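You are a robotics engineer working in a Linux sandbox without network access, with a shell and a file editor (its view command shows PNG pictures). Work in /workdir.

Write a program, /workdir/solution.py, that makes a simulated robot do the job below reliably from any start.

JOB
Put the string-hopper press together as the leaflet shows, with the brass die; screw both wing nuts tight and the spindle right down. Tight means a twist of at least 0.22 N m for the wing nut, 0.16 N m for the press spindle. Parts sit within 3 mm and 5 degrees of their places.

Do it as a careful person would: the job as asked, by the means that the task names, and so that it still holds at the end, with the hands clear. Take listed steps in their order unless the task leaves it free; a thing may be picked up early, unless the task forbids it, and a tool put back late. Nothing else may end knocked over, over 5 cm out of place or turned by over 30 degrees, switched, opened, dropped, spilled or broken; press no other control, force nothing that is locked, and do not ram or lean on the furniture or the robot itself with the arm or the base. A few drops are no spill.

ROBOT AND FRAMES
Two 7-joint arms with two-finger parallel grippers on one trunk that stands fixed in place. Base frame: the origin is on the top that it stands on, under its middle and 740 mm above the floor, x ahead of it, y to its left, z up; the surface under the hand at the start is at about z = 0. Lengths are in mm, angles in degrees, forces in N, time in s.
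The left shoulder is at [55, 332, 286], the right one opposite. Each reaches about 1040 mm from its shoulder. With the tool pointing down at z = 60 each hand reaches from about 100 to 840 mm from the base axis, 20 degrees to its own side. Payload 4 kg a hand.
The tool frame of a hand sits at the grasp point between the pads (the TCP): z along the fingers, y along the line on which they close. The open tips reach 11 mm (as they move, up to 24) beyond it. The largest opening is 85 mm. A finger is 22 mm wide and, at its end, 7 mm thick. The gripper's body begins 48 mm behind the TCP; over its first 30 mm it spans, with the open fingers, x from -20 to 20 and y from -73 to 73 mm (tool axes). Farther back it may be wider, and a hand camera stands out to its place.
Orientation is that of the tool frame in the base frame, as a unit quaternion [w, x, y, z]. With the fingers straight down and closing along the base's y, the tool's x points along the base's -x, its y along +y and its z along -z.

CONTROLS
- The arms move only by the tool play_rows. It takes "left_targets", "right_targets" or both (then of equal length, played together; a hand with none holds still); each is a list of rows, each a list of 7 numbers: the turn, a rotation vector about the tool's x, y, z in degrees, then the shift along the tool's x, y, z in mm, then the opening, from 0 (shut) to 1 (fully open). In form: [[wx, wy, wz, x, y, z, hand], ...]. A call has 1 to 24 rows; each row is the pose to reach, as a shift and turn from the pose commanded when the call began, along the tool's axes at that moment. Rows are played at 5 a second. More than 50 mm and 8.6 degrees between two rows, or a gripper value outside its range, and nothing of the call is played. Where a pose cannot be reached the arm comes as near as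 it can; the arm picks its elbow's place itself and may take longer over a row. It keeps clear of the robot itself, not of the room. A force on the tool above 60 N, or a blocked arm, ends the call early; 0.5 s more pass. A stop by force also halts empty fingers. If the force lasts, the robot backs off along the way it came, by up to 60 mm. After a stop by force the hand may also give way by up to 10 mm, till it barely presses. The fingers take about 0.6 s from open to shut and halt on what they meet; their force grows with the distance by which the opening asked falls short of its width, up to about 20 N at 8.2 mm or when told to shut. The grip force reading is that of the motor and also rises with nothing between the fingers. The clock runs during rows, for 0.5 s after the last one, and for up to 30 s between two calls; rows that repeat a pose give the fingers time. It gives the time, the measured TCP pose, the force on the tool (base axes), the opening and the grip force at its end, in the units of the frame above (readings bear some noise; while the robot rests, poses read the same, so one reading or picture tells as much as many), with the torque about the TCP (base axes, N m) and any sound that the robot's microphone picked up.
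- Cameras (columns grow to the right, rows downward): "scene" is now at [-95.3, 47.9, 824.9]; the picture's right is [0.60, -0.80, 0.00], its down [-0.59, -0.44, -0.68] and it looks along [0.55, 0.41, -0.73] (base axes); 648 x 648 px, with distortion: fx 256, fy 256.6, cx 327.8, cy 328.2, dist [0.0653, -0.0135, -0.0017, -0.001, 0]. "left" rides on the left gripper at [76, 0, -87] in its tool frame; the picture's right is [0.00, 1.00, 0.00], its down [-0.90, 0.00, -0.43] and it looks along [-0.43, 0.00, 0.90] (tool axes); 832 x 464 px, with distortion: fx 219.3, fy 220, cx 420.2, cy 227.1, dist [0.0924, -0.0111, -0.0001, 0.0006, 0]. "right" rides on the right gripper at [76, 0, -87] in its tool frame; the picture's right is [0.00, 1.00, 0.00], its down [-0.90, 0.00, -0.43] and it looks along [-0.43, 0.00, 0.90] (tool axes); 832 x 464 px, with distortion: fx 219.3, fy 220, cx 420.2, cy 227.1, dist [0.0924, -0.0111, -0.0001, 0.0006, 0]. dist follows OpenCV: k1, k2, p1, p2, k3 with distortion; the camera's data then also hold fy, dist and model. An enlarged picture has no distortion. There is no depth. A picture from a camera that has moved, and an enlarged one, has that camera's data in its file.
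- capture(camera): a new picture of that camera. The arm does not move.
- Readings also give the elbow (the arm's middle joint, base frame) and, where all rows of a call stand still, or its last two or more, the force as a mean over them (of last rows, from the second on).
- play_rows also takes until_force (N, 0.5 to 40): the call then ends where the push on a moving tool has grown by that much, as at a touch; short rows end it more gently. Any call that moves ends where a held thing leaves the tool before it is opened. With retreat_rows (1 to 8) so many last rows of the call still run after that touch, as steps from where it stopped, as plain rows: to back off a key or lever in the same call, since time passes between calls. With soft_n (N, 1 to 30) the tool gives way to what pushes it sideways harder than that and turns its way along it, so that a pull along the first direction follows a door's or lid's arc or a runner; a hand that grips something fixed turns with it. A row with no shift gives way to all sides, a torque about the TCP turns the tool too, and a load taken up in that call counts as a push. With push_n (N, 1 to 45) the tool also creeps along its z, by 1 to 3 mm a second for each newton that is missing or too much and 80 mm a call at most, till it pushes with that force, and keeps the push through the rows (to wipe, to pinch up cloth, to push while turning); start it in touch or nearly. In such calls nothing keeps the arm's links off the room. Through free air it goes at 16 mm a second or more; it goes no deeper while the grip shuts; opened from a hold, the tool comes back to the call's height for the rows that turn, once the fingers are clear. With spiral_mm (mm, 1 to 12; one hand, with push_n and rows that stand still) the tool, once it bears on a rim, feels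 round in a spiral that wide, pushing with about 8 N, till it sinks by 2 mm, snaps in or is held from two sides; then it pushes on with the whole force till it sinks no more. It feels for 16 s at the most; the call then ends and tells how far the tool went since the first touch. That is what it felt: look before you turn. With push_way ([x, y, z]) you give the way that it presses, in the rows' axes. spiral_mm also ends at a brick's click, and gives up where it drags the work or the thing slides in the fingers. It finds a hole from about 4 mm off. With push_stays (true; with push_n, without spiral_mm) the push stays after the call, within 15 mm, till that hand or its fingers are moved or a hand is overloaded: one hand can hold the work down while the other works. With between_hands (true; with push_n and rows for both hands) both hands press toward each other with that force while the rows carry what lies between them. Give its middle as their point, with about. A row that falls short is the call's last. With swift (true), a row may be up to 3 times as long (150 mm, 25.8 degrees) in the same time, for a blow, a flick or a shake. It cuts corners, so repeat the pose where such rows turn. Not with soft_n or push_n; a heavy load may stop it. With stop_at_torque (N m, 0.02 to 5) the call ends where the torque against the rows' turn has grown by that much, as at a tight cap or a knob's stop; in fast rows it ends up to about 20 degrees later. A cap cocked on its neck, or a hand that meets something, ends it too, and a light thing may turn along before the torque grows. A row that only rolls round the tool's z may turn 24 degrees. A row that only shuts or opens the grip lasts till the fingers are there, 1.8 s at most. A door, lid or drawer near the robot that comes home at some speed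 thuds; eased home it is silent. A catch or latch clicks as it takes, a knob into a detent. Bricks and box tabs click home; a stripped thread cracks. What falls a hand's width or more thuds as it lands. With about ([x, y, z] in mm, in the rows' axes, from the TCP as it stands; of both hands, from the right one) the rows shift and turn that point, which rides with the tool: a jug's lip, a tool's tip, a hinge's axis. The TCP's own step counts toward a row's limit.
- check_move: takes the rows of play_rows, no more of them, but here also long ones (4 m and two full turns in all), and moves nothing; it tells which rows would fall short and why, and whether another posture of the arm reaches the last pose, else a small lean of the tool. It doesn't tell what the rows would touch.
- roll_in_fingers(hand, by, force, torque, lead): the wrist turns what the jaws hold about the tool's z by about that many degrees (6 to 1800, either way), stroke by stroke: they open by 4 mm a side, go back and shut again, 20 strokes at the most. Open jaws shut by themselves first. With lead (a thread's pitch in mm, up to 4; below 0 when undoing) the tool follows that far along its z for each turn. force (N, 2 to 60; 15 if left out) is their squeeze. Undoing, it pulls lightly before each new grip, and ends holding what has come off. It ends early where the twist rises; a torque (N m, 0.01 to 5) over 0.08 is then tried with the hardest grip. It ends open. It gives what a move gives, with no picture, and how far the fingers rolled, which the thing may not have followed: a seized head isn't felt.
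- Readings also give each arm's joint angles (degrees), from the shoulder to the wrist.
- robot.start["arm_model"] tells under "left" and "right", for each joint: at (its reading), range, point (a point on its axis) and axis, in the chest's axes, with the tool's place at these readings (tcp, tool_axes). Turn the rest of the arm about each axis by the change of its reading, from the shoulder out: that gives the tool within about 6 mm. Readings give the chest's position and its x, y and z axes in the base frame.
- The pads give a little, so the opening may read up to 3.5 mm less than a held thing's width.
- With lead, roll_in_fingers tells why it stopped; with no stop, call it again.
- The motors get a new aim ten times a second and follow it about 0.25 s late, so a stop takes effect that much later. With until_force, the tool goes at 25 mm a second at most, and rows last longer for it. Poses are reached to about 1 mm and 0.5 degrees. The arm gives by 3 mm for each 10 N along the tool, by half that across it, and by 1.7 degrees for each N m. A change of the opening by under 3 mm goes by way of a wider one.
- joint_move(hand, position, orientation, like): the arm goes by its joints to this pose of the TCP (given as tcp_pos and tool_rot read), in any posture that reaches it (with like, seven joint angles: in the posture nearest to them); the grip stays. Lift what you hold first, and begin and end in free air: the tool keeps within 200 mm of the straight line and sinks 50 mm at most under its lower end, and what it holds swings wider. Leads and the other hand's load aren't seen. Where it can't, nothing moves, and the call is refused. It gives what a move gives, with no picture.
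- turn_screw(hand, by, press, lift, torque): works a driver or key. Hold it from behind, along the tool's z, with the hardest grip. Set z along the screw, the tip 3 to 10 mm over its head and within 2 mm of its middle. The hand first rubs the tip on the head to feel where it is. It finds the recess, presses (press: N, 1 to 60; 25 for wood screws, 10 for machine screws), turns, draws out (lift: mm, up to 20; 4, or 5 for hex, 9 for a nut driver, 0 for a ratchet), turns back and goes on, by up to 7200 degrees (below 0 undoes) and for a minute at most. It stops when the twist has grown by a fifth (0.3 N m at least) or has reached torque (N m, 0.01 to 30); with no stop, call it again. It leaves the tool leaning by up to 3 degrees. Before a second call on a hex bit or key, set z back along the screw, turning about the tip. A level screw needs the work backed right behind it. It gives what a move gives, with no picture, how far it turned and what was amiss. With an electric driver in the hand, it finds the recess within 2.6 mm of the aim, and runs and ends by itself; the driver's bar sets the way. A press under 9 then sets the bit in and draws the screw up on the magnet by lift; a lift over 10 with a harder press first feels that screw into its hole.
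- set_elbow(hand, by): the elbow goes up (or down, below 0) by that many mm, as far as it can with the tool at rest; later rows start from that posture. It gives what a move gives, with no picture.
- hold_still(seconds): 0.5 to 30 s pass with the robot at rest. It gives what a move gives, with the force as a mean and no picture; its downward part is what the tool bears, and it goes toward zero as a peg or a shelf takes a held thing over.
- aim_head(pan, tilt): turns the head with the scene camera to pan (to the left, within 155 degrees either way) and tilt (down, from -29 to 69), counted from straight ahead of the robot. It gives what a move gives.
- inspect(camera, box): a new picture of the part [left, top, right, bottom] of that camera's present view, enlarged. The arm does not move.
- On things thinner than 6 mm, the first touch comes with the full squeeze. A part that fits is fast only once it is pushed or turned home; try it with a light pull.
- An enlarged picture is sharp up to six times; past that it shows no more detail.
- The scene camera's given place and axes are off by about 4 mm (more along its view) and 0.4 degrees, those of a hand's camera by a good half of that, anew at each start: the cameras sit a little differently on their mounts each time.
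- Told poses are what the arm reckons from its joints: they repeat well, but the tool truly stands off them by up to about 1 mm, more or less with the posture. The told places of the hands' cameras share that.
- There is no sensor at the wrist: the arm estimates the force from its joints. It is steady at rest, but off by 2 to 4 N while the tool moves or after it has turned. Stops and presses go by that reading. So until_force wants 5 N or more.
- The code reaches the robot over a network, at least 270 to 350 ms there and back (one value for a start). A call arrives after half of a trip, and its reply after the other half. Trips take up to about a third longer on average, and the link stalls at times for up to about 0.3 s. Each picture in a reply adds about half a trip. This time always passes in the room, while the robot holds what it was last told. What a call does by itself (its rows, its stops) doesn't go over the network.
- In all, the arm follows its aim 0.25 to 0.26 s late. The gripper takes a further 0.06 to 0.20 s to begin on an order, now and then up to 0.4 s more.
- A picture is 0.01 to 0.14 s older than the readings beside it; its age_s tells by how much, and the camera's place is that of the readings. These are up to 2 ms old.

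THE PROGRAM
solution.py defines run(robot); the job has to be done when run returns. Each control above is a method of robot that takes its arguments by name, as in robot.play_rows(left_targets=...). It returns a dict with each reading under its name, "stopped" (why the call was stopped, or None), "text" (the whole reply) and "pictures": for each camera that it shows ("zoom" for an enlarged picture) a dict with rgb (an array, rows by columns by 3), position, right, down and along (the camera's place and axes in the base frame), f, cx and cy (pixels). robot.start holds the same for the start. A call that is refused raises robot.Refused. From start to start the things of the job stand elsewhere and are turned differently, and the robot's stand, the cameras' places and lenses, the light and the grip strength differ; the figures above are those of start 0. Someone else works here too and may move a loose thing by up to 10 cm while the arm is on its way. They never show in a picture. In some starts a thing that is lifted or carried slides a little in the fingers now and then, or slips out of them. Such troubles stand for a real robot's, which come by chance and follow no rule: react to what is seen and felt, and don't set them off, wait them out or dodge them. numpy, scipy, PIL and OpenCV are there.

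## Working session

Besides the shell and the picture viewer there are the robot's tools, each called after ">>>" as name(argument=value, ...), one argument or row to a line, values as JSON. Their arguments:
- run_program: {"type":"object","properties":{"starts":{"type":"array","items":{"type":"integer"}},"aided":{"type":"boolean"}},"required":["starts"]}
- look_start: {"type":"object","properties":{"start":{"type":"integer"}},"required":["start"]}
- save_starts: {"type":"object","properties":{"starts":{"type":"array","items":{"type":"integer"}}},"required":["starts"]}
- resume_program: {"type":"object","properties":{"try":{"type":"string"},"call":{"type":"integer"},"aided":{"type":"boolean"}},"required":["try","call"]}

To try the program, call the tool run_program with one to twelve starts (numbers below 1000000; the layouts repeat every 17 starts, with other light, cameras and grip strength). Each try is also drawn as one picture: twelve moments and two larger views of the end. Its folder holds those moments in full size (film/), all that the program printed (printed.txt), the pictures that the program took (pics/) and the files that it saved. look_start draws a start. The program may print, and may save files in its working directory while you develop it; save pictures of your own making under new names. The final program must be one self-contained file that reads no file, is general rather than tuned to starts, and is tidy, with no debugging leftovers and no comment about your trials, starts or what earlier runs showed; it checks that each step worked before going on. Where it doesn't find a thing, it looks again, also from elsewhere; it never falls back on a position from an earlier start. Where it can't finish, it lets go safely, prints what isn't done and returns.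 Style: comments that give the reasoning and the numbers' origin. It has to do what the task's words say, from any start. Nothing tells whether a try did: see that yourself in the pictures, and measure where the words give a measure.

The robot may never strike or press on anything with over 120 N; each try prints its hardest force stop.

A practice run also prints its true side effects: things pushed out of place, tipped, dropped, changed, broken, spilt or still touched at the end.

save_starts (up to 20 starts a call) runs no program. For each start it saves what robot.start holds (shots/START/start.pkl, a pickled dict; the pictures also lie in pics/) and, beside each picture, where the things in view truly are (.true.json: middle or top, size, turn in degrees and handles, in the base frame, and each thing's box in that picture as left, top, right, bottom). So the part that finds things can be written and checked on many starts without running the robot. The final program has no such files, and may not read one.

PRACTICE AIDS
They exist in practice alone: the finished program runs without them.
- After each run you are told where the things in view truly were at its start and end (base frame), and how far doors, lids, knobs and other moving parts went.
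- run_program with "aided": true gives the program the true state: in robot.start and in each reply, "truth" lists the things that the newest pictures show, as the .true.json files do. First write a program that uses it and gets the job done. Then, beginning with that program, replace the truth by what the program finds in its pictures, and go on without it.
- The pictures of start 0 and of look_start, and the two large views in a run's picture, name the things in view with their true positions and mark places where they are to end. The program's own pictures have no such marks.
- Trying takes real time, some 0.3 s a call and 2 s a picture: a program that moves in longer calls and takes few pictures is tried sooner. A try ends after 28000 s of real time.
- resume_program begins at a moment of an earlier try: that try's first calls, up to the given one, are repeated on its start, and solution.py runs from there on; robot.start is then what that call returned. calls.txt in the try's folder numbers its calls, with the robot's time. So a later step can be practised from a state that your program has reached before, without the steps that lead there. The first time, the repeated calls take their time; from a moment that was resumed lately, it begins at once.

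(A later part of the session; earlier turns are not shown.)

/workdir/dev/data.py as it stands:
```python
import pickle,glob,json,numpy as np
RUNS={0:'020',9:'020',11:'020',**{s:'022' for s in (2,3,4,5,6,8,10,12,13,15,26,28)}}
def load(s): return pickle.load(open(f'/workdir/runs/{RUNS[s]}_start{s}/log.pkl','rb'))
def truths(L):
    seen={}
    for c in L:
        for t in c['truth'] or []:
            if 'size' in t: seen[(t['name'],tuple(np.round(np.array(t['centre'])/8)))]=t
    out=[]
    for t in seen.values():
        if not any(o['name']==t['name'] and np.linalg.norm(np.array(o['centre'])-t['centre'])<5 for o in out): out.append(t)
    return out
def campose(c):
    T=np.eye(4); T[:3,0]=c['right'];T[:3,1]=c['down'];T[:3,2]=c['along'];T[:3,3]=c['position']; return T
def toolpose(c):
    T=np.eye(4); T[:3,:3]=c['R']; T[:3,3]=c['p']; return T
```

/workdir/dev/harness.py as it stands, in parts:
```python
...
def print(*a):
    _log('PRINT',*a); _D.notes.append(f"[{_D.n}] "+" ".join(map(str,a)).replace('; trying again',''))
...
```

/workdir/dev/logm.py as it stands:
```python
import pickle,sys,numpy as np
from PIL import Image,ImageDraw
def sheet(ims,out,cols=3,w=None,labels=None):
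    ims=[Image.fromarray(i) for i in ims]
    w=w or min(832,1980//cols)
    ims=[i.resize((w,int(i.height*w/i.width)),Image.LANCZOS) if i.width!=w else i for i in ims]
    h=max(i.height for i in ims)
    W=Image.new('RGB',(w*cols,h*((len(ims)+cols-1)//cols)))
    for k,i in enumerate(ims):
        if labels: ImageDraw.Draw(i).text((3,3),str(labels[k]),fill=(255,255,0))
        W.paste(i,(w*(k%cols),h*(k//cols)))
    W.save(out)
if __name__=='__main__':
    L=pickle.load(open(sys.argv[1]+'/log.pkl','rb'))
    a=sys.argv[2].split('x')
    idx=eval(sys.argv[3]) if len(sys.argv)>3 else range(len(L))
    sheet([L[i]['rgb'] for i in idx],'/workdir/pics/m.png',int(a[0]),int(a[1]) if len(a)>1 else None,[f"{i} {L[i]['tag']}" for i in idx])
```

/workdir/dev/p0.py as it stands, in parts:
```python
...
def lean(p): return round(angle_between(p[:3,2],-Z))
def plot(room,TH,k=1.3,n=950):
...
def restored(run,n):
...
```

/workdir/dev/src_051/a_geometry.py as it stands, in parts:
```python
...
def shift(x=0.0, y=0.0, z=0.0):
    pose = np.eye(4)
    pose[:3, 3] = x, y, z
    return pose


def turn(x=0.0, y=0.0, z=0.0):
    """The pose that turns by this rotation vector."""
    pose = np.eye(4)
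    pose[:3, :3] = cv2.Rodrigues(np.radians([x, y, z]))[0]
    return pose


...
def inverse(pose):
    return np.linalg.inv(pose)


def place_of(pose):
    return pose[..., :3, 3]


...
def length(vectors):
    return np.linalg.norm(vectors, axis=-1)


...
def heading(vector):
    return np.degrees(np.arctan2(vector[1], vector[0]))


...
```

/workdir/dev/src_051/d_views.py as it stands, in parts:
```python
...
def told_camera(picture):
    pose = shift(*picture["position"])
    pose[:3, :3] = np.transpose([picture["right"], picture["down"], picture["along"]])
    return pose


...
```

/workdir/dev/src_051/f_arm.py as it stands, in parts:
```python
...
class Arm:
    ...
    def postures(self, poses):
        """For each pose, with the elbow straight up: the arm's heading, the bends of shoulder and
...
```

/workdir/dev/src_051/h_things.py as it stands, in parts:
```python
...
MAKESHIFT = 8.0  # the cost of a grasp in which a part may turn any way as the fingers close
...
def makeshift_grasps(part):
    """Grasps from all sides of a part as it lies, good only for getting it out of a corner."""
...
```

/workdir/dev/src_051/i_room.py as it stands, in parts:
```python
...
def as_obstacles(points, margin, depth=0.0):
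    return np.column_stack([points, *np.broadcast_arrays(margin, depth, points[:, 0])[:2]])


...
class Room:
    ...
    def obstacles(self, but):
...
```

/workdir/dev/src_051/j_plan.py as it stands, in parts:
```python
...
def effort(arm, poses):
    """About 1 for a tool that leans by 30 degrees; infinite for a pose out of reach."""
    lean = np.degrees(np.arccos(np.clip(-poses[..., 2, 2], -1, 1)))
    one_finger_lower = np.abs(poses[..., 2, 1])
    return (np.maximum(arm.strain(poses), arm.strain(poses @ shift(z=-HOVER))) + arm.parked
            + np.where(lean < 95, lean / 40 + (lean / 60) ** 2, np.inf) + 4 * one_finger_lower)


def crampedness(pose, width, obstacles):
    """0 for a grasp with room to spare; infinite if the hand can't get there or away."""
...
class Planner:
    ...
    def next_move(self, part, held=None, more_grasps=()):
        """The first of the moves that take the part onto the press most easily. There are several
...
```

```bash
cd /workdir; cat > dev/n1.py <<'E'
exec(open('/workdir/dev/p0.py').read())
rb,TH,arms,room,pl=restored('052_start333',369)
nut=TH[5]; print(nut.name,place_of(nut.pose),heading(nut.pose[:,0]),[a.flattest for a in arms])
obs=pl.obstacles(nut)
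pose=shift(166,388)@turn(z=136); nut.pose=pose
for arm in arms:
    for gi,g in enumerate([*nut.grasps,*makeshift_grasps(nut)]):
        ps=pose@nut.symmetries
        for p in ps[:1 if g.cost==MAKESHIFT else 9]:
            t=p@g.pose; e=effort(arm,t)
            if np.isfinite(e):
                c=crampedness(t,g.width,obs)
                w=[n for n,o in (('clutter',as_obstacles(room.clutter,3+room.clutter[:,2]/15,room.clutter[:,2])),('col',room.columns),('things',room.obstacles(nut)[len(room.clutter):])) if crampedness(t,g.width,o)>=10]
                print(arm.side,gi,round(g.width,1),g.cost,'lean',lean(t),'from',round(heading(-t[:3,2])),'eff',e.round(1),'cr',c,w,arm.postures(t).round())
cv2.imwrite('pics/m.png',plot(room,TH)[...,::-1])
E
python3 dev/n1.py
```

```text
wing nut [168.2 389.8  -0.5] 136.09453307198063 [85, 60]
left 5 19 0.0 lean 45 from -44 eff 2.8 cr inf ['clutter'] [-20.  50. 136.  26.  40. 176.]
left 6 19 0.0 lean 45 from -44 eff 1.9 cr inf ['clutter'] [-20.  50. 136.  26.  40.  -4.]
left 7 19 0.0 lean 60 from -44 eff 3.4 cr inf ['clutter'] [-24.  61. 125.  21.  55. 178.]
left 7 19 0.0 lean 60 from 136 eff 3.5 cr 10.0 ['col'] [ 111.   63.  136.  -33.   43. -168.]
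left 8 19 0.0 lean 60 from 136 eff 2.7 cr inf ['clutter', 'col', 'things'] [111.  63. 136. -33.  43.  12.]
left 8 19 0.0 lean 60 from -44 eff 2.5 cr inf ['clutter', 'col', 'things'] [-24.  61. 125.  21.  55.  -2.]
left 9 19 0.0 lean 75 from -44 eff 4.5 cr inf ['clutter', 'col', 'things'] [-26.  73. 113.  19.  70. 178.]
left 9 19 0.0 lean 75 from 136 eff 4.5 cr inf ['clutter', 'col', 'things'] [ 114.   75.  124.  -26.   57. -171.]
left 10 19 0.0 lean 75 from 136 eff 3.7 cr inf ['clutter', 'col', 'things'] [114.  75. 124. -26.  57.   9.]
left 10 19 0.0 lean 75 from -44 eff 3.6 cr inf ['clutter', 'col', 'things'] [-26.  73. 113.  19.  70.  -2.]
left 26 41.5 3 lean 30 from 46 eff 2.4 cr 10.0 ['clutter'] [ 39.  37. 139.  -7.  34. 179.]
left 27 41.5 3 lean 30 from 46 eff 1.5 cr inf ['clutter', 'things'] [ 39.  37. 139.  -7.  34.  -1.]
left 28 41.5 3 lean 45 from 46 eff 2.6 cr inf ['clutter', 'things'] [ 40.  48. 126.  -5.  51. 179.]
left 29 41.5 3 lean 45 from 46 eff 1.7 cr inf ['clutter', 'things'] [ 40.  48. 126.  -5.  51.  -1.]
left 30 41.5 3 lean 60 from 46 eff 3.4 cr inf ['clutter', 'things'] [ 41.  59. 114.  -5.  66. 179.]
left 31 41.5 3 lean 60 from 46 eff 2.5 cr inf ['clutter', 'col', 'things'] [ 41.  59. 114.  -5.  66.  -1.]
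left 32 41.5 3 lean 75 from 46 eff 4.5 cr inf ['clutter', 'col', 'things'] [ 41.  71. 103.  -5.  81. 180.]
left 32 41.5 3 lean 75 from -134 eff 5.7 cr inf ['clutter', 'col', 'things'] [-124.   83.  140.   19.   33.  167.]
left 33 41.5 3 lean 75 from -134 eff 5.0 cr inf ['clutter', 'col', 'things'] [-124.   83.  140.   19.   33.  -13.]
left 33 41.5 3 lean 75 from 46 eff 3.6 cr inf ['clutter', 'col', 'things'] [ 41.  71. 103.  -5.  81.  -0.]
left 38 41.5 4 lean 75 from -123 eff 4.4 cr inf ['clutter', 'col', 'things'] [-108.   82.  137.   24.   38.  -15.]
left 38 41.5 4 lean 75 from 57 eff 3.6 cr inf ['clutter', 'col', 'things'] [ 49.  72. 103.  -8.  80.  -1.]
left 39 41.5 4 lean 75 from -123 eff 5.1 cr inf ['clutter', 'col', 'things'] [-108.   82.  137.   24.   38.  165.]
left 39 41.5 4 lean 75 from 57 eff 4.5 cr inf ['clutter', 'col', 'things'] [ 49.  72. 103.  -8.  80. 179.]
left 42 41.5 4 lean 60 from 57 eff 2.5 cr inf ['clutter', 'col', 'things'] [ 49.  61. 113.  -8.  66.  -1.]
left 43 41.5 4 lean 60 from 57 eff 3.4 cr inf ['things'] [ 49.  61. 113.  -8.  66. 179.]
left 46 41.5 4 lean 45 from 57 eff 1.7 cr inf ['things'] [ 48.  50. 125.  -9.  50.  -1.]
left 47 41.5 4 lean 45 from 57 eff 2.6 cr inf ['things'] [ 48.  50. 125.  -9.  50. 179.]
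left 50 41.5 4 lean 30 from 57 eff 1.3 cr inf ['things'] [ 45.  39. 138. -11.  33.  -1.]
left 51 41.5 4 lean 30 from 57 eff 2.2 cr 2 [] [ 45.  39. 138. -11.  33. 179.]
left 64 41.5 4 lean 75 from -145 eff 5.3 cr inf ['clutter', 'col', 'things'] [-141.   85.  140.    7.   31.   -5.]
left 64 41.5 4 lean 75 from 35 eff 3.6 cr inf ['clutter', 'col', 'things'] [ 33.  72. 101.  -2.  82.  -0.]
left 65 41.5 4 lean 75 from -145 eff 6.2 cr inf ['clutter', 'col', 'things'] [-141.   85.  140.    7.   31.  175.]
left 65 41.5 4 lean 75 from 35 eff 4.6 cr inf ['clutter', 'col', 'things'] [ 33.  72. 101.  -2.  82. 180.]
left 68 41.5 4 lean 60 from 35 eff 2.5 cr inf ['clutter', 'col', 'things'] [ 33.  61. 112.  -2.  67.  -0.]
left 69 41.5 4 lean 60 from 35 eff 3.4 cr inf ['clutter', 'things'] [ 33.  61. 112.  -2.  67. 180.]
left 72 41.5 4 lean 45 from 35 eff 1.7 cr inf ['clutter', 'things'] [ 33.  50. 123.  -2.  52.  -0.]
left 73 41.5 4 lean 45 from 35 eff 2.6 cr inf ['clutter', 'things'] [ 33.  50. 123.  -2.  52. 180.]
left 76 41.5 4 lean 30 from 35 eff 1.2 cr inf ['clutter', 'things'] [ 32.  39. 136.  -2.  35.  -0.]
left 77 41.5 4 lean 30 from 35 eff 2.1 cr inf ['clutter'] [ 32.  39. 136.  -2.  35. 180.]
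left 92 41.2 4 lean 75 from -134 eff 5.6 cr inf ['clutter', 'col', 'things'] [-124.   84.  139.   18.   33.  167.]
left 92 41.2 4 lean 75 from 46 eff 4.5 cr inf ['clutter', 'col', 'things'] [ 41.  72. 102.  -5.  81. 180.]
left 93 41.2 4 lean 75 from -134 eff 4.9 cr inf ['clutter', 'col', 'things'] [-124.   84.  139.   18.   33.  -13.]
left 93 41.2 4 lean 75 from 46 eff 3.6 cr inf ['clutter', 'col', 'things'] [ 41.  72. 102.  -5.  81.  -0.]
left 96 41.2 4 lean 60 from 46 eff 3.4 cr inf ['clutter', 'things'] [ 41.  61. 113.  -5.  66. 179.]
left 97 41.2 4 lean 60 from 46 eff 2.5 cr inf ['clutter', 'col', 'things'] [ 41.  61. 113.  -5.  66.  -1.]
left 100 41.2 4 lean 45 from 46 eff 2.6 cr inf ['clutter', 'things'] [ 40.  50. 125.  -5.  51. 179.]
left 101 41.2 4 lean 45 from 46 eff 1.7 cr inf ['clutter', 'things'] [ 40.  50. 125.  -5.  51.  -1.]
left 104 41.2 4 lean 30 from 46 eff 2.2 cr inf ['clutter'] [ 39.  39. 137.  -7.  34. 179.]
left 105 41.2 4 lean 30 from 46 eff 1.3 cr inf ['clutter', 'things'] [ 39.  39. 137.  -7.  34.  -1.]
left 126 41.2 4 lean 76 from -134 eff 5.5 cr inf ['clutter', 'col', 'things'] [-124.   85.  137.   17.   35.  168.]
left 126 41.2 4 lean 76 from 46 eff 4.7 cr inf ['clutter', 'col', 'things'] [ 41.  74. 100.  -5.  82. 179.]
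left 127 41.2 4 lean 76 from -134 eff 4.7 cr inf ['clutter', 'col', 'things'] [-124.   85.  137.   17.   35.  -12.]
left 127 41.2 4 lean 76 from 46 eff 3.8 cr inf ['clutter', 'col', 'things'] [ 41.  74. 100.  -5.  82.  -1.]
left 130 41.2 4 lean 61 from 46 eff 3.5 cr inf ['clutter', 'things'] [ 41.  62. 111.  -5.  68. 179.]
left 131 41.2 4 lean 61 from 46 eff 2.6 cr inf ['clutter', 'col', 'things'] [ 41.  62. 111.  -5.  68.  -1.]
left 134 41.2 4 lean 46 from 46 eff 2.7 cr inf ['clutter', 'things'] [ 40.  51. 123.  -5.  52. 179.]
left 135 41.2 4 lean 46 from 46 eff 1.7 cr inf ['clutter', 'things'] [ 40.  51. 123.  -5.  52.  -1.]
left 138 41.2 4 lean 31 from 46 eff 2.1 cr inf ['clutter'] [ 39.  40. 136.  -6.  35. 179.]
left 139 41.2 4 lean 31 from 46 eff 1.2 cr inf ['clutter', 'things'] [ 39.  40. 136.  -6.  35.  -1.]
left 169 19.0 8.0 lean 45 from -30 eff 1.7 cr inf ['clutter'] [-10.  50. 132.  20.  43.  -1.]
left 170 19.0 8.0 lean 45 from -30 eff 2.6 cr inf ['clutter'] [-10.  50. 132.  20.  43. 179.]
left 171 19.0 8.0 lean 60 from 150 eff 4.0 cr inf ['col'] [ 125.   66.  141.  -38.   37. -161.]
left 172 19.0 8.0 lean 60 from 150 eff 3.3 cr inf ['clutter', 'col', 'things'] [125.  66. 141. -38.  37.  19.]
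left 173 19.0 8.0 lean 60 from -30 eff 2.5 cr inf ['clutter', 'col', 'things'] [-13.  61. 121.  17.  59.  -0.]
left 174 19.0 8.0 lean 60 from -30 eff 3.4 cr inf ['clutter'] [-13.  61. 121.  17.  59. 180.]
left 175 19.0 8.0 lean 75 from 150 eff 4.6 cr inf ['clutter', 'col', 'things'] [ 128.   77.  129.  -28.   51. -168.]
left 176 19.0 8.0 lean 75 from 150 eff 3.8 cr inf ['clutter', 'col', 'things'] [128.  77. 129. -28.  51.  12.]
left 177 19.0 8.0 lean 75 from -30 eff 3.6 cr inf ['clutter', 'col', 'things'] [-15.  73. 109.  15.  73.  -0.]
left 178 19.0 8.0 lean 75 from -30 eff 4.5 cr inf ['clutter', 'col', 'things'] [-15.  73. 109.  15.  73. 180.]
left 195 18.9 8.0 lean 45 from -45 eff 1.9 cr inf ['clutter'] [-21.  50. 136.  27.  39.  -4.]
left 196 18.9 8.0 lean 45 from -45 eff 2.8 cr inf ['clutter'] [-21.  50. 136.  27.  39. 176.]
left 197 18.9 8.0 lean 60 from 135 eff 3.4 cr 10.0 ['col'] [ 110.   63.  136.  -32.   43. -168.]
left 198 18.9 8.0 lean 60 from 135 eff 2.6 cr inf ['clutter', 'col', 'things'] [110.  63. 136. -32.  43.  12.]
left 199 18.9 8.0 lean 60 from -45 eff 2.5 cr inf ['clutter', 'col', 'things'] [-25.  61. 125.  22.  55.  -2.]
left 200 18.9 8.0 lean 60 from -45 eff 3.4 cr inf ['clutter'] [-25.  61. 125.  22.  55. 178.]
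left 201 18.9 8.0 lean 75 from 135 eff 4.5 cr inf ['clutter', 'col', 'things'] [ 113.   75.  124.  -26.   58. -172.]
left 202 18.9 8.0 lean 75 from 135 eff 3.7 cr inf ['clutter', 'col', 'things'] [113.  75. 124. -26.  58.   8.]
left 203 18.9 8.0 lean 75 from -45 eff 3.6 cr inf ['clutter', 'col', 'things'] [-27.  73. 113.  19.  69.  -2.]
left 204 18.9 8.0 lean 75 from -45 eff 4.5 cr inf ['clutter', 'col', 'things'] [-27.  73. 113.  19.  69. 178.]
left 221 18.9 8.0 lean 45 from -60 eff 2.5 cr inf ['clutter'] [-32.  51. 141.  35.  35. -10.]
left 222 18.9 8.0 lean 45 from -60 eff 3.3 cr inf ['clutter'] [-32.  51. 141.  35.  35. 170.]
left 223 18.9 8.0 lean 60 from 120 eff 3.4 cr 0 [] [  97.   62.  130.  -27.   49. -174.]
left 224 18.9 8.0 lean 60 from 120 eff 2.5 cr inf ['clutter', 'col', 'things'] [ 97.  62. 130. -27.  49.   6.]
left 225 18.9 8.0 lean 60 from -60 eff 2.5 cr inf ['clutter', 'col', 'things'] [-37.  62. 130.  26.  50.  -6.]
left 226 18.9 8.0 lean 60 from -60 eff 3.4 cr inf ['clutter'] [-37.  62. 130.  26.  50. 174.]
left 227 18.9 8.0 lean 75 from 120 eff 4.5 cr inf ['clutter', 'col', 'things'] [  99.   74.  119.  -23.   63. -175.]
left 228 18.9 8.0 lean 75 from 120 eff 3.6 cr inf ['clutter', 'col', 'things'] [ 99.  74. 119. -23.  63.   5.]
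left 229 18.9 8.0 lean 75 from -60 eff 3.6 cr inf ['clutter', 'col', 'things'] [-39.  74. 118.  22.  64.  -5.]
left 230 18.9 8.0 lean 75 from -60 eff 4.5 cr inf ['clutter', 'col', 'things'] [-39.  74. 118.  22.  64. 175.]
left 242 37.9 8.0 lean 45 from 75 eff 2.6 cr 0.6 [] [ 59.  50. 130. -16.  45. 180.]
left 244 37.9 8.0 lean 60 from 75 eff 3.4 cr 1.2 [] [ 61.  61. 118. -13.  61. 180.]
left 246 37.9 8.0 lean 75 from 75 eff 4.5 cr inf ['clutter', 'col', 'things'] [ 63.  73. 106. -12.  76. 180.]
left 247 37.9 8.0 lean 75 from -105 eff 4.0 cr inf ['clutter', 'col', 'things'] [-84.  79. 133.  29.  46. -15.]
left 253 40.9 8.0 lean 30 from 60 eff 2.6 cr 2 [] [  47.   40.  140.  -14.   30. -180.]
left 255 40.9 8.0 lean 45 from 60 eff 2.6 cr inf ['things'] [ 49.  50. 127. -10.  48. 179.]
left 257 40.9 8.0 lean 60 from 60 eff 3.4 cr inf ['things'] [ 51.  61. 115.  -9.  64. 179.]
left 259 40.9 8.0 lean 75 from 60 eff 4.5 cr inf ['clutter', 'col', 'things'] [ 51.  73. 104.  -8.  79. 179.]
left 260 40.9 8.0 lean 75 from -120 eff 4.4 cr inf ['clutter', 'col', 'things'] [-103.   82.  137.   26.   38.  -17.]
left 266 41.2 8.0 lean 30 from 45 eff 2.4 cr inf ['clutter'] [ 38.  40. 139.  -7.  31. 180.]
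left 268 41.2 8.0 lean 45 from 45 eff 2.6 cr inf ['clutter', 'things'] [ 39.  50. 126.  -5.  49. 179.]
left 270 41.2 8.0 lean 60 from 45 eff 3.4 cr inf ['clutter', 'things'] [ 40.  61. 114.  -5.  65. 180.]
left 272 41.2 8.0 lean 75 from 45 eff 4.5 cr inf ['clutter', 'col', 'things'] [ 40.  73. 102.  -4.  80. 180.]
left 273 41.2 8.0 lean 75 from -135 eff 4.9 cr inf ['clutter', 'col', 'things'] [-125.   85.  139.   18.   32.  -13.]
left 279 40.6 8.0 lean 30 from 30 eff 2.3 cr 1.2 [] [ 29.  40. 138.  -1.  32. 180.]
left 281 40.6 8.0 lean 45 from 30 eff 2.6 cr inf ['clutter', 'things'] [ 30.  50. 125.  -0.  50. 180.]
left 283 40.6 8.0 lean 60 from 30 eff 3.4 cr inf ['clutter', 'things'] [ 30.  61. 113.  -0.  66. 180.]
left 285 40.6 8.0 lean 75 from 30 eff 4.5 cr inf ['clutter', 'col', 'things'] [ 30.  73. 101.  -0.  81. 180.]
left 292 37.3 8.0 lean 30 from 15 eff 2.4 cr 0.6 [] [  21.   40.  139.    6.   31. -180.]
left 294 37.3 8.0 lean 45 from 15 eff 2.6 cr inf ['clutter'] [  20.   50.  126.    4.   49. -180.]
left 296 37.3 8.0 lean 60 from 15 eff 3.4 cr inf ['clutter'] [  19.   61.  113.    4.   66. -180.]
left 298 37.3 8.0 lean 75 from 15 eff 4.5 cr inf ['clutter', 'col', 'things'] [  19.   73.  102.    4.   81. -180.]
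left 316 19.0 8.0 lean 45 from -30 eff 2.6 cr inf ['clutter'] [-10.  50. 132.  20.  43. 179.]
left 317 19.0 8.0 lean 45 from -30 eff 1.7 cr inf ['clutter'] [-10.  50. 132.  20.  43.  -1.]
left 320 19.0 8.0 lean 60 from -30 eff 3.4 cr inf ['clutter'] [-13.  61. 121.  17.  59. 180.]
left 321 19.0 8.0 lean 60 from -30 eff 2.5 cr inf ['clutter', 'col', 'things'] [-13.  61. 121.  17.  59.  -0.]
left 322 19.0 8.0 lean 60 from 150 eff 3.3 cr inf ['clutter', 'col', 'things'] [125.  66. 141. -38.  37.  19.]
left 323 19.0 8.0 lean 60 from 150 eff 4.0 cr inf ['col'] [ 125.   66.  141.  -38.   37. -161.]
left 324 19.0 8.0 lean 75 from -30 eff 4.5 cr inf ['clutter', 'col', 'things'] [-15.  73. 109.  15.  73. 180.]
left 325 19.0 8.0 lean 75 from -30 eff 3.6 cr inf ['clutter', 'col', 'things'] [-15.  73. 109.  15.  73.  -0.]
left 326 19.0 8.0 lean 75 from 150 eff 3.8 cr inf ['clutter', 'col', 'things'] [128.  77. 129. -28.  51.  12.]
left 327 19.0 8.0 lean 75 from 150 eff 4.6 cr inf ['clutter', 'col', 'things'] [ 128.   77.  129.  -28.   51. -168.]
left 342 18.9 8.0 lean 45 from -45 eff 2.8 cr inf ['clutter'] [-21.  50. 136.  27.  39. 176.]
left 343 18.9 8.0 lean 45 from -45 eff 1.9 cr inf ['clutter'] [-21.  50. 136.  27.  39.  -4.]
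left 346 18.9 8.0 lean 60 from -45 eff 3.4 cr inf ['clutter'] [-25.  61. 125.  22.  55. 178.]
left 347 18.9 8.0 lean 60 from -45 eff 2.5 cr inf ['clutter', 'col', 'things'] [-25.  61. 125.  22.  55.  -2.]
left 348 18.9 8.0 lean 60 from 135 eff 2.6 cr inf ['clutter', 'col', 'things'] [110.  63. 136. -32.  43.  12.]
left 349 18.9 8.0 lean 60 from 135 eff 3.4 cr 10.0 ['col'] [ 110.   63.  136.  -32.   43. -168.]
left 350 18.9 8.0 lean 75 from -45 eff 4.5 cr inf ['clutter', 'col', 'things'] [-27.  73. 113.  19.  69. 178.]
left 351 18.9 8.0 lean 75 from -45 eff 3.6 cr inf ['clutter', 'col', 'things'] [-27.  73. 113.  19.  69.  -2.]
left 352 18.9 8.0 lean 75 from 135 eff 3.7 cr inf ['clutter', 'col', 'things'] [113.  75. 124. -26.  58.   8.]
left 353 18.9 8.0 lean 75 from 135 eff 4.5 cr inf ['clutter', 'col', 'things'] [ 113.   75.  124.  -26.   58. -172.]
left 368 18.9 8.0 lean 45 from -60 eff 3.3 cr inf ['clutter'] [-32.  51. 141.  35.  35. 170.]
left 369 18.9 8.0 lean 45 from -60 eff 2.5 cr inf ['clutter'] [-32.  51. 141.  35.  35. -10.]
left 372 18.9 8.0 lean 60 from -60 eff 3.4 cr inf ['clutter'] [-37.  62. 130.  26.  50. 174.]
left 373 18.9 8.0 lean 60 from -60 eff 2.5 cr inf ['clutter', 'col', 'things'] [-37.  62. 130.  26.  50.  -6.]
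left 374 18.9 8.0 lean 60 from 120 eff 2.5 cr inf ['clutter', 'col', 'things'] [ 97.  62. 130. -27.  49.   6.]
left 375 18.9 8.0 lean 60 from 120 eff 3.4 cr 0 [] [  97.   62.  130.  -27.   49. -174.]
left 376 18.9 8.0 lean 75 from -60 eff 4.5 cr inf ['clutter', 'col', 'things'] [-39.  74. 118.  22.  64. 175.]
left 377 18.9 8.0 lean 75 from -60 eff 3.6 cr inf ['clutter', 'col', 'things'] [-39.  74. 118.  22.  64.  -5.]
left 378 18.9 8.0 lean 75 from 120 eff 3.6 cr inf ['clutter', 'col', 'things'] [ 99.  74. 119. -23.  63.   5.]
left 379 18.9 8.0 lean 75 from 120 eff 4.5 cr inf ['clutter', 'col', 'things'] [  99.   74.  119.  -23.   63. -175.]
left 392 37.9 8.0 lean 45 from 75 eff 1.7 cr 0.6 [] [ 59.  50. 130. -16.  45.  -0.]
left 394 37.9 8.0 lean 60 from 75 eff 2.5 cr inf ['clutter', 'col', 'things'] [ 61.  61. 118. -13.  61.  -0.]
left 395 37.9 8.0 lean 75 from -105 eff 4.7 cr inf ['clutter', 'col', 'things'] [-84.  79. 133.  29.  46. 165.]
< truncated lines 147-390 >
...nf ['clutter', 'things'] [ 30.  61. 112.  -0.  67. 180.]
left 1136 40.6 8.0 lean 60 from 30 eff 2.5 cr inf ['clutter', 'col', 'things'] [ 30.  61. 112.  -0.  67.  -0.]
left 1139 40.6 8.0 lean 75 from 30 eff 4.6 cr inf ['clutter', 'col', 'things'] [ 30.  73. 100.  -0.  82. 180.]
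left 1140 40.6 8.0 lean 75 from 30 eff 3.6 cr inf ['clutter', 'col', 'things'] [ 30.  73. 100.  -0.  82.  -0.]
left 1149 28.5 8.0 lean 75 from 15 eff 4.6 cr inf ['clutter', 'col', 'things'] [  18.   73.  100.    3.   82. -180.]
left 1150 28.5 8.0 lean 75 from 15 eff 3.7 cr inf ['clutter', 'col', 'things'] [ 18.  73. 100.   3.  82.   0.]
left 1159 25.1 8.0 lean 30 from 0 eff 2.3 cr 0.6 [] [  11.   40.  138.   11.   32. -179.]
left 1160 25.1 8.0 lean 30 from 0 eff 1.4 cr inf ['clutter'] [ 11.  40. 138.  11.  32.   1.]
left 1163 25.1 8.0 lean 45 from 0 eff 2.6 cr inf ['clutter'] [   9.   50.  125.    8.   50. -179.]
left 1164 25.1 8.0 lean 45 from 0 eff 1.7 cr inf ['clutter'] [  9.  50. 125.   8.  50.   1.]
left 1165 25.1 8.0 lean 60 from 0 eff 3.4 cr inf ['clutter'] [   8.   61.  113.    7.   66. -179.]
left 1166 25.1 8.0 lean 60 from 0 eff 2.5 cr inf ['clutter', 'col', 'things'] [  8.  61. 113.   7.  66.   1.]
left 1167 25.1 8.0 lean 75 from 0 eff 4.5 cr inf ['clutter', 'col', 'things'] [   7.   73.  101.    7.   81. -179.]
left 1168 25.1 8.0 lean 75 from 0 eff 3.6 cr inf ['clutter', 'col', 'things'] [  7.  73. 101.   7.  81.   1.]
left 1177 20.9 8.0 lean 30 from -15 eff 2.6 cr 1.2 [] [   3.   40.  140.   17.   30. -180.]
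left 1178 20.9 8.0 lean 30 from -15 eff 1.6 cr inf ['clutter'] [  3.  40. 140.  17.  30.   0.]
left 1181 20.9 8.0 lean 45 from -15 eff 2.6 cr inf ['clutter'] [  -1.   50.  127.   13.   48. -179.]
left 1182 20.9 8.0 lean 45 from -15 eff 1.7 cr inf ['clutter'] [ -1.  50. 127.  13.  48.   1.]
left 1185 20.9 8.0 lean 60 from -15 eff 3.4 cr inf ['clutter'] [  -3.   61.  115.   12.   64. -179.]
left 1186 20.9 8.0 lean 60 from -15 eff 2.5 cr inf ['clutter', 'col', 'things'] [ -3.  61. 115.  12.  64.   1.]
left 1187 20.9 8.0 lean 75 from -15 eff 4.5 cr inf ['clutter', 'col', 'things'] [  -4.   73.  104.   11.   79. -179.]
left 1188 20.9 8.0 lean 75 from -15 eff 3.6 cr inf ['clutter', 'col', 'things'] [ -4.  73. 104.  11.  79.   1.]
left 1199 18.4 8.0 lean 60 from -30 eff 3.4 cr inf ['clutter'] [ -14.   61.  119.   16.   61. -180.]
left 1200 18.4 8.0 lean 60 from -30 eff 2.5 cr inf ['clutter', 'col', 'things'] [-14.  61. 119.  16.  61.   0.]
left 1201 18.4 8.0 lean 75 from -30 eff 4.5 cr inf ['clutter', 'col', 'things'] [ -15.   73.  107.   15.   75. -180.]
left 1202 18.4 8.0 lean 75 from -30 eff 3.6 cr inf ['clutter', 'col', 'things'] [-15.  73. 107.  15.  75.   0.]
left 1215 18.7 8.0 lean 45 from -45 eff 2.7 cr inf ['clutter'] [-22.  50. 134.  25.  41. 178.]
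left 1216 18.7 8.0 lean 45 from -45 eff 1.7 cr inf ['clutter'] [-22.  50. 134.  25.  41.  -2.]
left 1219 18.7 8.0 lean 60 from -45 eff 3.4 cr inf ['clutter'] [-25.  61. 123.  20.  57. 179.]
left 1220 18.7 8.0 lean 60 from -45 eff 2.5 cr inf ['clutter', 'col', 'things'] [-25.  61. 123.  20.  57.  -1.]
left 1221 18.7 8.0 lean 60 from 135 eff 2.8 cr inf ['clutter', 'col', 'things'] [109.  64. 138. -35.  41.  14.]
left 1222 18.7 8.0 lean 60 from 135 eff 3.6 cr inf ['col'] [ 109.   64.  138.  -35.   41. -166.]
left 1223 18.7 8.0 lean 75 from -45 eff 4.5 cr inf ['clutter', 'col', 'things'] [-27.  73. 111.  18.  71. 179.]
left 1224 18.7 8.0 lean 75 from -45 eff 3.6 cr inf ['clutter', 'col', 'things'] [-27.  73. 111.  18.  71.  -1.]
left 1225 18.7 8.0 lean 75 from 135 eff 3.7 cr inf ['clutter', 'col', 'things'] [112.  76. 126. -28.  56.  10.]
left 1226 18.7 8.0 lean 75 from 135 eff 4.5 cr inf ['clutter', 'col', 'things'] [ 112.   76.  126.  -28.   56. -170.]
left 1241 18.9 8.0 lean 45 from -60 eff 3.1 cr inf ['clutter'] [-34.  50. 139.  32.  37. 173.]
left 1242 18.9 8.0 lean 45 from -60 eff 2.2 cr inf ['clutter'] [-34.  50. 139.  32.  37.  -7.]
left 1245 18.9 8.0 lean 60 from -60 eff 3.4 cr inf ['clutter'] [-38.  61. 128.  25.  52. 176.]
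left 1246 18.9 8.0 lean 60 from -60 eff 2.5 cr inf ['clutter', 'col', 'things'] [-38.  61. 128.  25.  52.  -4.]
left 1247 18.9 8.0 lean 60 from 120 eff 2.5 cr inf ['clutter', 'col', 'things'] [ 96.  62. 132. -29.  47.   8.]
left 1248 18.9 8.0 lean 60 from 120 eff 3.4 cr 0 [] [  96.   62.  132.  -29.   47. -172.]
left 1249 18.9 8.0 lean 75 from -60 eff 4.5 cr inf ['clutter', 'col', 'things'] [-40.  73. 116.  21.  66. 176.]
left 1250 18.9 8.0 lean 75 from -60 eff 3.6 cr inf ['clutter', 'col', 'things'] [-40.  73. 116.  21.  66.  -4.]
left 1251 18.9 8.0 lean 75 from 120 eff 3.6 cr inf ['clutter', 'col', 'things'] [ 98.  74. 121. -24.  61.   6.]
left 1252 18.9 8.0 lean 75 from 120 eff 4.5 cr inf ['clutter', 'col', 'things'] [  98.   74.  121.  -24.   61. -174.]
left 1269 21.8 8.0 lean 60 from -75 eff 3.4 cr inf ['clutter'] [-51.  63. 133.  30.  46. 171.]
left 1270 21.8 8.0 lean 60 from -75 eff 2.5 cr inf ['clutter', 'col', 'things'] [-51.  63. 133.  30.  46.  -9.]
left 1271 21.8 8.0 lean 75 from -75 eff 4.5 cr inf ['clutter', 'col', 'things'] [-53.  74. 121.  24.  60. 173.]
left 1272 21.8 8.0 lean 75 from -75 eff 3.7 cr inf ['clutter', 'col', 'things'] [-53.  74. 121.  24.  60.  -7.]
left 1283 25.6 8.0 lean 60 from -90 eff 3.7 cr inf ['col'] [-65.  65. 139.  36.  40. 164.]
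left 1284 25.6 8.0 lean 60 from -90 eff 2.9 cr inf ['clutter', 'col', 'things'] [-65.  65. 139.  36.  40. -16.]
left 1285 25.6 8.0 lean 75 from -90 eff 4.5 cr inf ['clutter', 'col', 'things'] [-68.  76. 127.  27.  54. 169.]
left 1286 25.6 8.0 lean 75 from -90 eff 3.7 cr inf ['clutter', 'col', 'things'] [-68.  76. 127.  27.  54. -11.]
left 1291 33.9 8.0 lean 75 from -105 eff 4.7 cr inf ['clutter', 'col', 'things'] [-84.  79. 132.  28.  47. 166.]
left 1292 33.9 8.0 lean 75 from -105 eff 3.9 cr inf ['clutter', 'col', 'things'] [-84.  79. 132.  28.  47. -14.]
left 1303 40.9 8.0 lean 30 from 60 eff 1.7 cr inf ['things'] [ 46.  40. 140. -14.  30.   0.]
left 1304 40.9 8.0 lean 30 from 60 eff 2.7 cr 2 [] [  46.   40.  140.  -14.   30. -180.]
left 1307 40.9 8.0 lean 45 from 60 eff 1.7 cr inf ['things'] [ 49.  50. 128. -10.  47.  -1.]
left 1308 40.9 8.0 lean 45 from 60 eff 2.6 cr inf ['things'] [ 49.  50. 128. -10.  47. 179.]
left 1311 40.9 8.0 lean 60 from 60 eff 2.5 cr inf ['clutter', 'col', 'things'] [ 51.  61. 116.  -9.  63.  -1.]
left 1312 40.9 8.0 lean 60 from 60 eff 3.4 cr inf ['things'] [ 51.  61. 116.  -9.  63. 179.]
left 1313 40.9 8.0 lean 75 from -120 eff 5.1 cr inf ['clutter', 'col', 'things'] [-104.   82.  136.   26.   39.  164.]
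left 1314 40.9 8.0 lean 75 from -120 eff 4.4 cr inf ['clutter', 'col', 'things'] [-104.   82.  136.   26.   39.  -16.]
left 1315 40.9 8.0 lean 75 from 60 eff 3.6 cr inf ['clutter', 'col', 'things'] [ 51.  73. 104.  -8.  78.  -1.]
left 1316 40.9 8.0 lean 75 from 60 eff 4.5 cr inf ['clutter', 'col', 'things'] [ 51.  73. 104.  -8.  78. 179.]
left 1329 41.2 8.0 lean 30 from 45 eff 1.4 cr inf ['clutter', 'things'] [ 38.  40. 139.  -7.  31.  -0.]
left 1330 41.2 8.0 lean 30 from 45 eff 2.4 cr inf ['clutter'] [ 38.  40. 139.  -7.  31. 180.]
left 1333 41.2 8.0 lean 45 from 45 eff 1.7 cr inf ['clutter', 'things'] [ 39.  50. 126.  -5.  49.  -1.]
left 1334 41.2 8.0 lean 45 from 45 eff 2.6 cr inf ['clutter', 'things'] [ 39.  50. 126.  -5.  49. 179.]
left 1337 41.2 8.0 lean 60 from 45 eff 2.5 cr inf ['clutter', 'col', 'things'] [ 40.  61. 113.  -5.  66.  -1.]
left 1338 41.2 8.0 lean 60 from 45 eff 3.4 cr inf ['clutter', 'things'] [ 40.  61. 113.  -5.  66. 179.]
left 1341 41.2 8.0 lean 75 from 45 eff 3.6 cr inf ['clutter', 'col', 'things'] [ 40.  73. 102.  -4.  81.  -0.]
left 1342 41.2 8.0 lean 75 from 45 eff 4.5 cr inf ['clutter', 'col', 'things'] [ 40.  73. 102.  -4.  81. 180.]
left 1355 40.6 8.0 lean 30 from 30 eff 1.3 cr inf ['clutter', 'things'] [ 29.  40. 138.  -1.  32.  -0.]
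left 1356 40.6 8.0 lean 30 from 30 eff 2.2 cr 10.0 ['clutter'] [ 29.  40. 138.  -1.  32. 180.]
left 1359 40.6 8.0 lean 45 from 30 eff 1.7 cr inf ['clutter', 'things'] [ 30.  50. 124.  -0.  51.  -0.]
left 1360 40.6 8.0 lean 45 from 30 eff 2.6 cr inf ['clutter', 'things'] [ 30.  50. 124.  -0.  51. 180.]
left 1363 40.6 8.0 lean 60 from 30 eff 2.5 cr inf ['clutter', 'col', 'things'] [ 30.  61. 112.  -0.  67.  -0.]
left 1364 40.6 8.0 lean 60 from 30 eff 3.4 cr inf ['clutter', 'things'] [ 30.  61. 112.  -0.  67. 180.]
left 1367 40.6 8.0 lean 75 from 30 eff 3.6 cr inf ['clutter', 'col', 'things'] [ 30.  73. 100.  -0.  82.  -0.]
left 1368 40.6 8.0 lean 75 from 30 eff 4.6 cr inf ['clutter', 'col', 'things'] [ 30.  73. 100.  -0.  82. 180.]
left 1375 28.5 8.0 lean 75 from 15 eff 3.7 cr inf ['clutter', 'col', 'things'] [ 18.  73. 100.   3.  82.   0.]
left 1376 28.5 8.0 lean 75 from 15 eff 4.6 cr inf ['clutter', 'col', 'things'] [  18.   73.  100.    3.   82. -180.]
right 21 19 1.0 lean 30 from -68 eff 2.9 cr 10.0 ['col'] [ 74.  58.  73.  39.  30. -69.]
right 22 19 1.0 lean 30 from -68 eff 3.1 cr 10.0 ['col'] [ 74.  58.  73.  39.  30. 111.]
right 26 41.5 3 lean 30 from -134 eff 2.9 cr inf ['col'] [ 90.  59.  70. -38.  35.  73.]
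right 27 41.5 3 lean 30 from -134 eff 3.1 cr inf ['col'] [  90.   59.   70.  -38.   35. -107.]
right 28 41.5 3 lean 45 from -134 eff 3.9 cr inf ['col'] [ 95.  59.  82. -82.  33. 119.]
right 29 41.5 3 lean 45 from -134 eff 3.6 cr inf ['col'] [ 95.  59.  82. -82.  33. -61.]
right 46 41.5 4 lean 45 from -123 eff 3.4 cr inf ['col'] [  93.   57.   91. -106.   25.  -46.]
right 47 41.5 4 lean 45 from -123 eff 3.9 cr inf ['col'] [  93.   57.   91. -106.   25.  134.]
right 50 41.5 4 lean 30 from -123 eff 3.0 cr inf ['col'] [  89.   56.   78.  -39.   25. -115.]
right 51 41.5 4 lean 30 from -123 eff 2.7 cr inf ['col'] [ 89.  56.  78. -39.  25.  65.]
right 100 41.2 4 lean 45 from -134 eff 4.0 cr inf ['col'] [ 96.  60.  83. -84.  33. 122.]
right 101 41.2 4 lean 45 from -134 eff 3.7 cr inf ['col'] [ 96.  60.  83. -84.  33. -58.]
right 104 41.2 4 lean 30 from -134 eff 3.0 cr inf ['col'] [ 91.  59.  72. -40.  34.  75.]
right 105 41.2 4 lean 30 from -134 eff 3.1 cr inf ['col'] [  91.   59.   72.  -40.   34. -105.]
right 138 41.2 4 lean 31 from -134 eff 3.0 cr inf ['col'] [ 91.  59.  73. -43.  33.  79.]
right 139 41.2 4 lean 31 from -134 eff 3.1 cr inf ['col'] [  91.   59.   73.  -43.   33. -101.]
right 241 37.9 8.0 lean 30 from -105 eff 4.1 cr inf ['col'] [  83.   56.   80.  -17.   15. -157.]
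right 243 37.9 8.0 lean 45 from -105 eff 6.1 cr inf ['clutter', 'col'] [ 85.  56.  95.  23. -17. 164.]
right 254 40.9 8.0 lean 30 from -120 eff 3.3 cr inf ['col'] [  87.   57.   76.  -36.   23. -122.]
right 256 40.9 8.0 lean 45 from -120 eff 3.6 cr inf ['col'] [  91.   58.   90. -112.   23.  -44.]
right 389 37.9 8.0 lean 30 from -105 eff 3.5 cr inf ['col'] [ 83.  56.  80. -17.  15.  23.]
right 391 37.9 8.0 lean 45 from -105 eff 5.3 cr inf ['col'] [ 85.  56.  95.  23. -17. -16.]
right 402 40.9 8.0 lean 30 from -120 eff 2.9 cr inf ['col'] [ 87.  57.  76. -36.  23.  58.]
right 404 40.9 8.0 lean 45 from -120 eff 4.1 cr inf ['col'] [  91.   58.   90. -112.   23.  136.]
right 575 21.8 8.0 lean 30 from -75 eff 3.2 cr inf ['col'] [ 76.  58.  74.  35.  25. 122.]
right 576 21.8 8.0 lean 30 from -75 eff 2.9 cr inf ['col'] [ 76.  58.  74.  35.  25. -58.]
right 613 40.9 8.0 lean 30 from -120 eff 3.3 cr inf ['col'] [  87.   58.   76.  -36.   23. -123.]
right 614 40.9 8.0 lean 30 from -120 eff 2.9 cr inf ['col'] [ 87.  58.  76. -36.  23.  57.]
right 617 40.9 8.0 lean 45 from -120 eff 3.7 cr inf ['col'] [  91.   58.   90. -111.   23.  -44.]
right 618 40.9 8.0 lean 45 from -120 eff 4.1 cr inf ['col'] [  91.   58.   90. -111.   23.  136.]
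right 639 41.2 8.0 lean 30 from -135 eff 3.2 cr inf ['col'] [  91.   60.   70.  -39.   34. -104.]
right 640 41.2 8.0 lean 30 from -135 eff 3.1 cr inf ['col'] [ 91.  60.  70. -39.  34.  76.]
right 811 21.8 8.0 lean 30 from -75 eff 2.9 cr inf ['col'] [ 76.  58.  74.  35.  25. -58.]
right 812 21.8 8.0 lean 30 from -75 eff 3.2 cr inf ['col'] [ 76.  58.  74.  35.  25. 122.]
right 849 40.9 8.0 lean 30 from -120 eff 2.9 cr inf ['col'] [ 87.  58.  76. -36.  23.  57.]
right 850 40.9 8.0 lean 30 from -120 eff 3.3 cr inf ['col'] [  87.   58.   76.  -36.   23. -123.]
right 853 40.9 8.0 lean 45 from -120 eff 4.1 cr inf ['col'] [  91.   58.   90. -111.   23.  136.]
right 854 40.9 8.0 lean 45 from -120 eff 3.7 cr inf ['col'] [  91.   58.   90. -111.   23.  -44.]
right 875 41.2 8.0 lean 30 from -135 eff 3.1 cr inf ['col'] [ 91.  60.  70. -39.  34.  76.]
right 876 41.2 8.0 lean 30 from -135 eff 3.2 cr inf ['col'] [  91.   60.   70.  -39.   34. -104.]
right 1013 18.9 8.0 lean 30 from -60 eff 3.1 cr 10.0 ['clutter'] [ 71.  59.  71.  40.  36. 101.]
right 1014 18.9 8.0 lean 30 from -60 eff 3.0 cr 10.0 ['clutter'] [ 71.  59.  71.  40.  36. -79.]
right 1039 21.8 8.0 lean 30 from -75 eff 3.1 cr inf ['clutter', 'col'] [ 75.  57.  78.  39.  24. 117.]
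right 1040 21.8 8.0 lean 30 from -75 eff 2.8 cr inf ['clutter', 'col'] [ 75.  57.  78.  39.  24. -63.]
right 1041 21.8 8.0 lean 45 from -75 eff 3.5 cr inf ['clutter'] [ 71.  57.  92. 109.  25.  44.]
right 1042 21.8 8.0 lean 45 from -75 eff 3.9 cr inf ['clutter'] [  71.   57.   92.  109.   25. -136.]
right 1055 25.6 8.0 lean 45 from -90 eff 6.0 cr inf ['col'] [  77.   56.   96.  -29.  -19. -161.]
right 1056 25.6 8.0 lean 45 from -90 eff 5.3 cr inf ['col'] [ 77.  56.  96. -29. -19.  19.]
right 1077 40.9 8.0 lean 30 from -120 eff 3.3 cr inf ['col'] [  87.   57.   77.  -36.   23. -122.]
right 1078 40.9 8.0 lean 30 from -120 eff 2.9 cr inf ['col'] [ 87.  57.  77. -36.  23.  58.]
right 1081 40.9 8.0 lean 45 from -120 eff 3.6 cr inf ['col'] [  91.   58.   91. -112.   23.  -43.]
right 1082 40.9 8.0 lean 45 from -120 eff 4.1 cr inf ['col'] [  91.   58.   91. -112.   23.  137.]
right 1237 18.9 8.0 lean 30 from -60 eff 3.0 cr 10.0 ['clutter'] [ 71.  59.  71.  40.  36. -79.]
right 1238 18.9 8.0 lean 30 from -60 eff 3.1 cr 10.0 ['clutter'] [ 71.  59.  71.  40.  36. 101.]
right 1263 21.8 8.0 lean 30 from -75 eff 2.8 cr inf ['clutter', 'col'] [ 75.  57.  78.  39.  24. -63.]
right 1264 21.8 8.0 lean 30 from -75 eff 3.1 cr inf ['clutter', 'col'] [ 75.  57.  78.  39.  24. 117.]
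right 1267 21.8 8.0 lean 45 from -75 eff 3.9 cr inf ['clutter'] [  71.   57.   92.  109.   25. -136.]
right 1268 21.8 8.0 lean 45 from -75 eff 3.5 cr inf ['clutter'] [ 71.  57.  92. 109.  25.  44.]
right 1281 25.6 8.0 lean 45 from -90 eff 5.3 cr inf ['col'] [ 77.  56.  96. -29. -19.  19.]
right 1282 25.6 8.0 lean 45 from -90 eff 6.0 cr inf ['col'] [  77.   56.   96.  -29.  -19. -161.]
right 1301 40.9 8.0 lean 30 from -120 eff 2.9 cr inf ['col'] [ 87.  57.  77. -36.  23.  58.]
right 1302 40.9 8.0 lean 30 from -120 eff 3.3 cr inf ['col'] [  87.   57.   77.  -36.   23. -122.]
right 1305 40.9 8.0 lean 45 from -120 eff 4.1 cr inf ['col'] [  91.   58.   91. -112.   23.  137.]
right 1306 40.9 8.0 lean 45 from -120 eff 3.6 cr inf ['col'] [  91.   58.   91. -112.   23.  -43.]
```

View /workdir/pics/m.png

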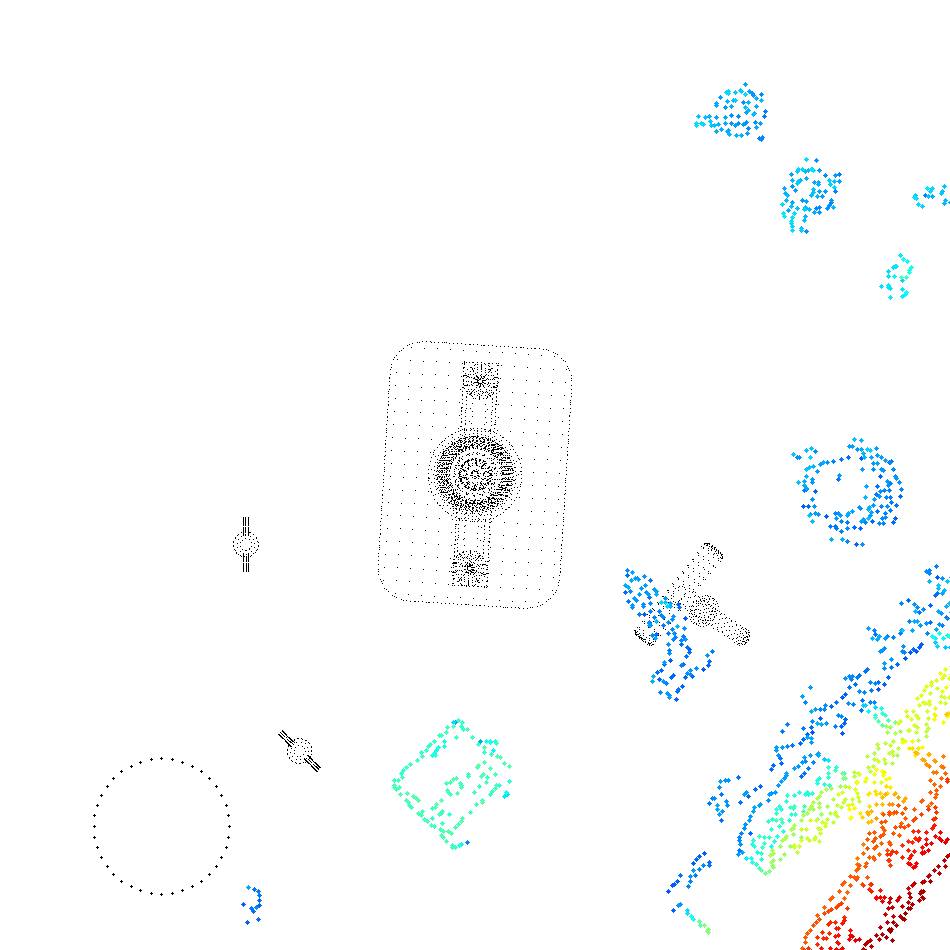

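```bash
cd /workdir; sed -n '100,270p;352,373p' runs/051_start333/calls.txt | awk '{print $4}' | uniq -c | awk '{printf "%s*%s ", $2,$1}'; echo; cat > dev/n2.py <<'E'
exec(open('/workdir/dev/p0.py').read())
import json
rb,TH,arms,room,pl=restored('052_start333',369)
nut=TH[5]; arm=arms[0]
def tool(n,k='zoom'):
    j=json.load(open(f'/workdir/runs/051_start333/pics/{n:03d}_{k}.json')); return told_camera(j)
st=rb.start; M=inverse(Arm(rb,'left').pose)@told_camera(st['pictures']['left'])
t=tool(420,'left')@inverse(M); print('tool',place_of(t),arm.postures(t))
arm.pose=arm.aim=t
asked=[]
def cf(poses):
    asked.append(poses[-1]); return length((place_of(poses[-1])-place_of(TH[0].pose))[:2])>100
arm.can_follow=cf
t0=time.process_time()
try: print(pl.next_move(nut))
except NoWay as e: print(e)
print(time.process_time()-t0,[(place_of(p),arm.postures(p).round()) for p in asked])
E
python3 dev/n2.py
```

```text
play_rows*1 check_move*2 play_rows*2 hold_still*1 play_rows*2 hold_still*1 inspect*1 check_move*3 play_rows*2 set_elbow*1 hold_still*1 inspect*1 play_rows*1 hold_still*1 inspect*1 play_rows*2 check_move*2 play_rows*1 set_elbow*1 play_rows*1 set_elbow*1 play_rows*1 hold_still*1 play_rows*1 check_move*1 set_elbow*1 check_move*26 set_elbow*1 check_move*21 set_elbow*1 check_move*1 play_rows*1 set_elbow*1 play_rows*1 set_elbow*1 play_rows*4 check_move*1 play_rows*1 set_elbow*1 play_rows*1 set_elbow*1 play_rows*1 set_elbow*1 play_rows*1 set_elbow*1 play_rows*1 hold_still*1 inspect*1 capture*1 inspect*5 check_move*1 play_rows*1 set_elbow*1 play_rows*1 hold_still*1 inspect*1 check_move*3 play_rows*1 set_elbow*1 play_rows*1 set_elbow*1 hold_still*1 inspect*1 play_rows*1 hold_still*1 inspect*1 play_rows*2 check_move*26 play_rows*1 set_elbow*1 play_rows*1 set_elbow*1 play_rows*1 set_elbow*1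 play_rows*1 set_elbow*1 play_rows*1 set_elbow*1 hold_still*1 inspect*2 play_rows*2 check_move*1 set_elbow*1 check_move*1 play_rows*1 set_elbow*1 play_rows*1 set_elbow*1 play_rows*1 set_elbow*1 hold_still*1 inspect*2 play_rows*4 hold_still*1 inspect*1 check_move*3 hold_still*1 
tool [300.5 600.3 240.8] [ 48.3  11.6 106.3  -0.   62.1 -38.1]
the hands find no way to move it
17.34462164 [(array([305.3, 672.2, 217.6]), array([ 54.,  20.,  99.,   0.,  61., -92.])), (array([305.3, 672.2, 217.6]), array([ 54.,  20.,  99.,  -0.,  61., -86.]))]
```

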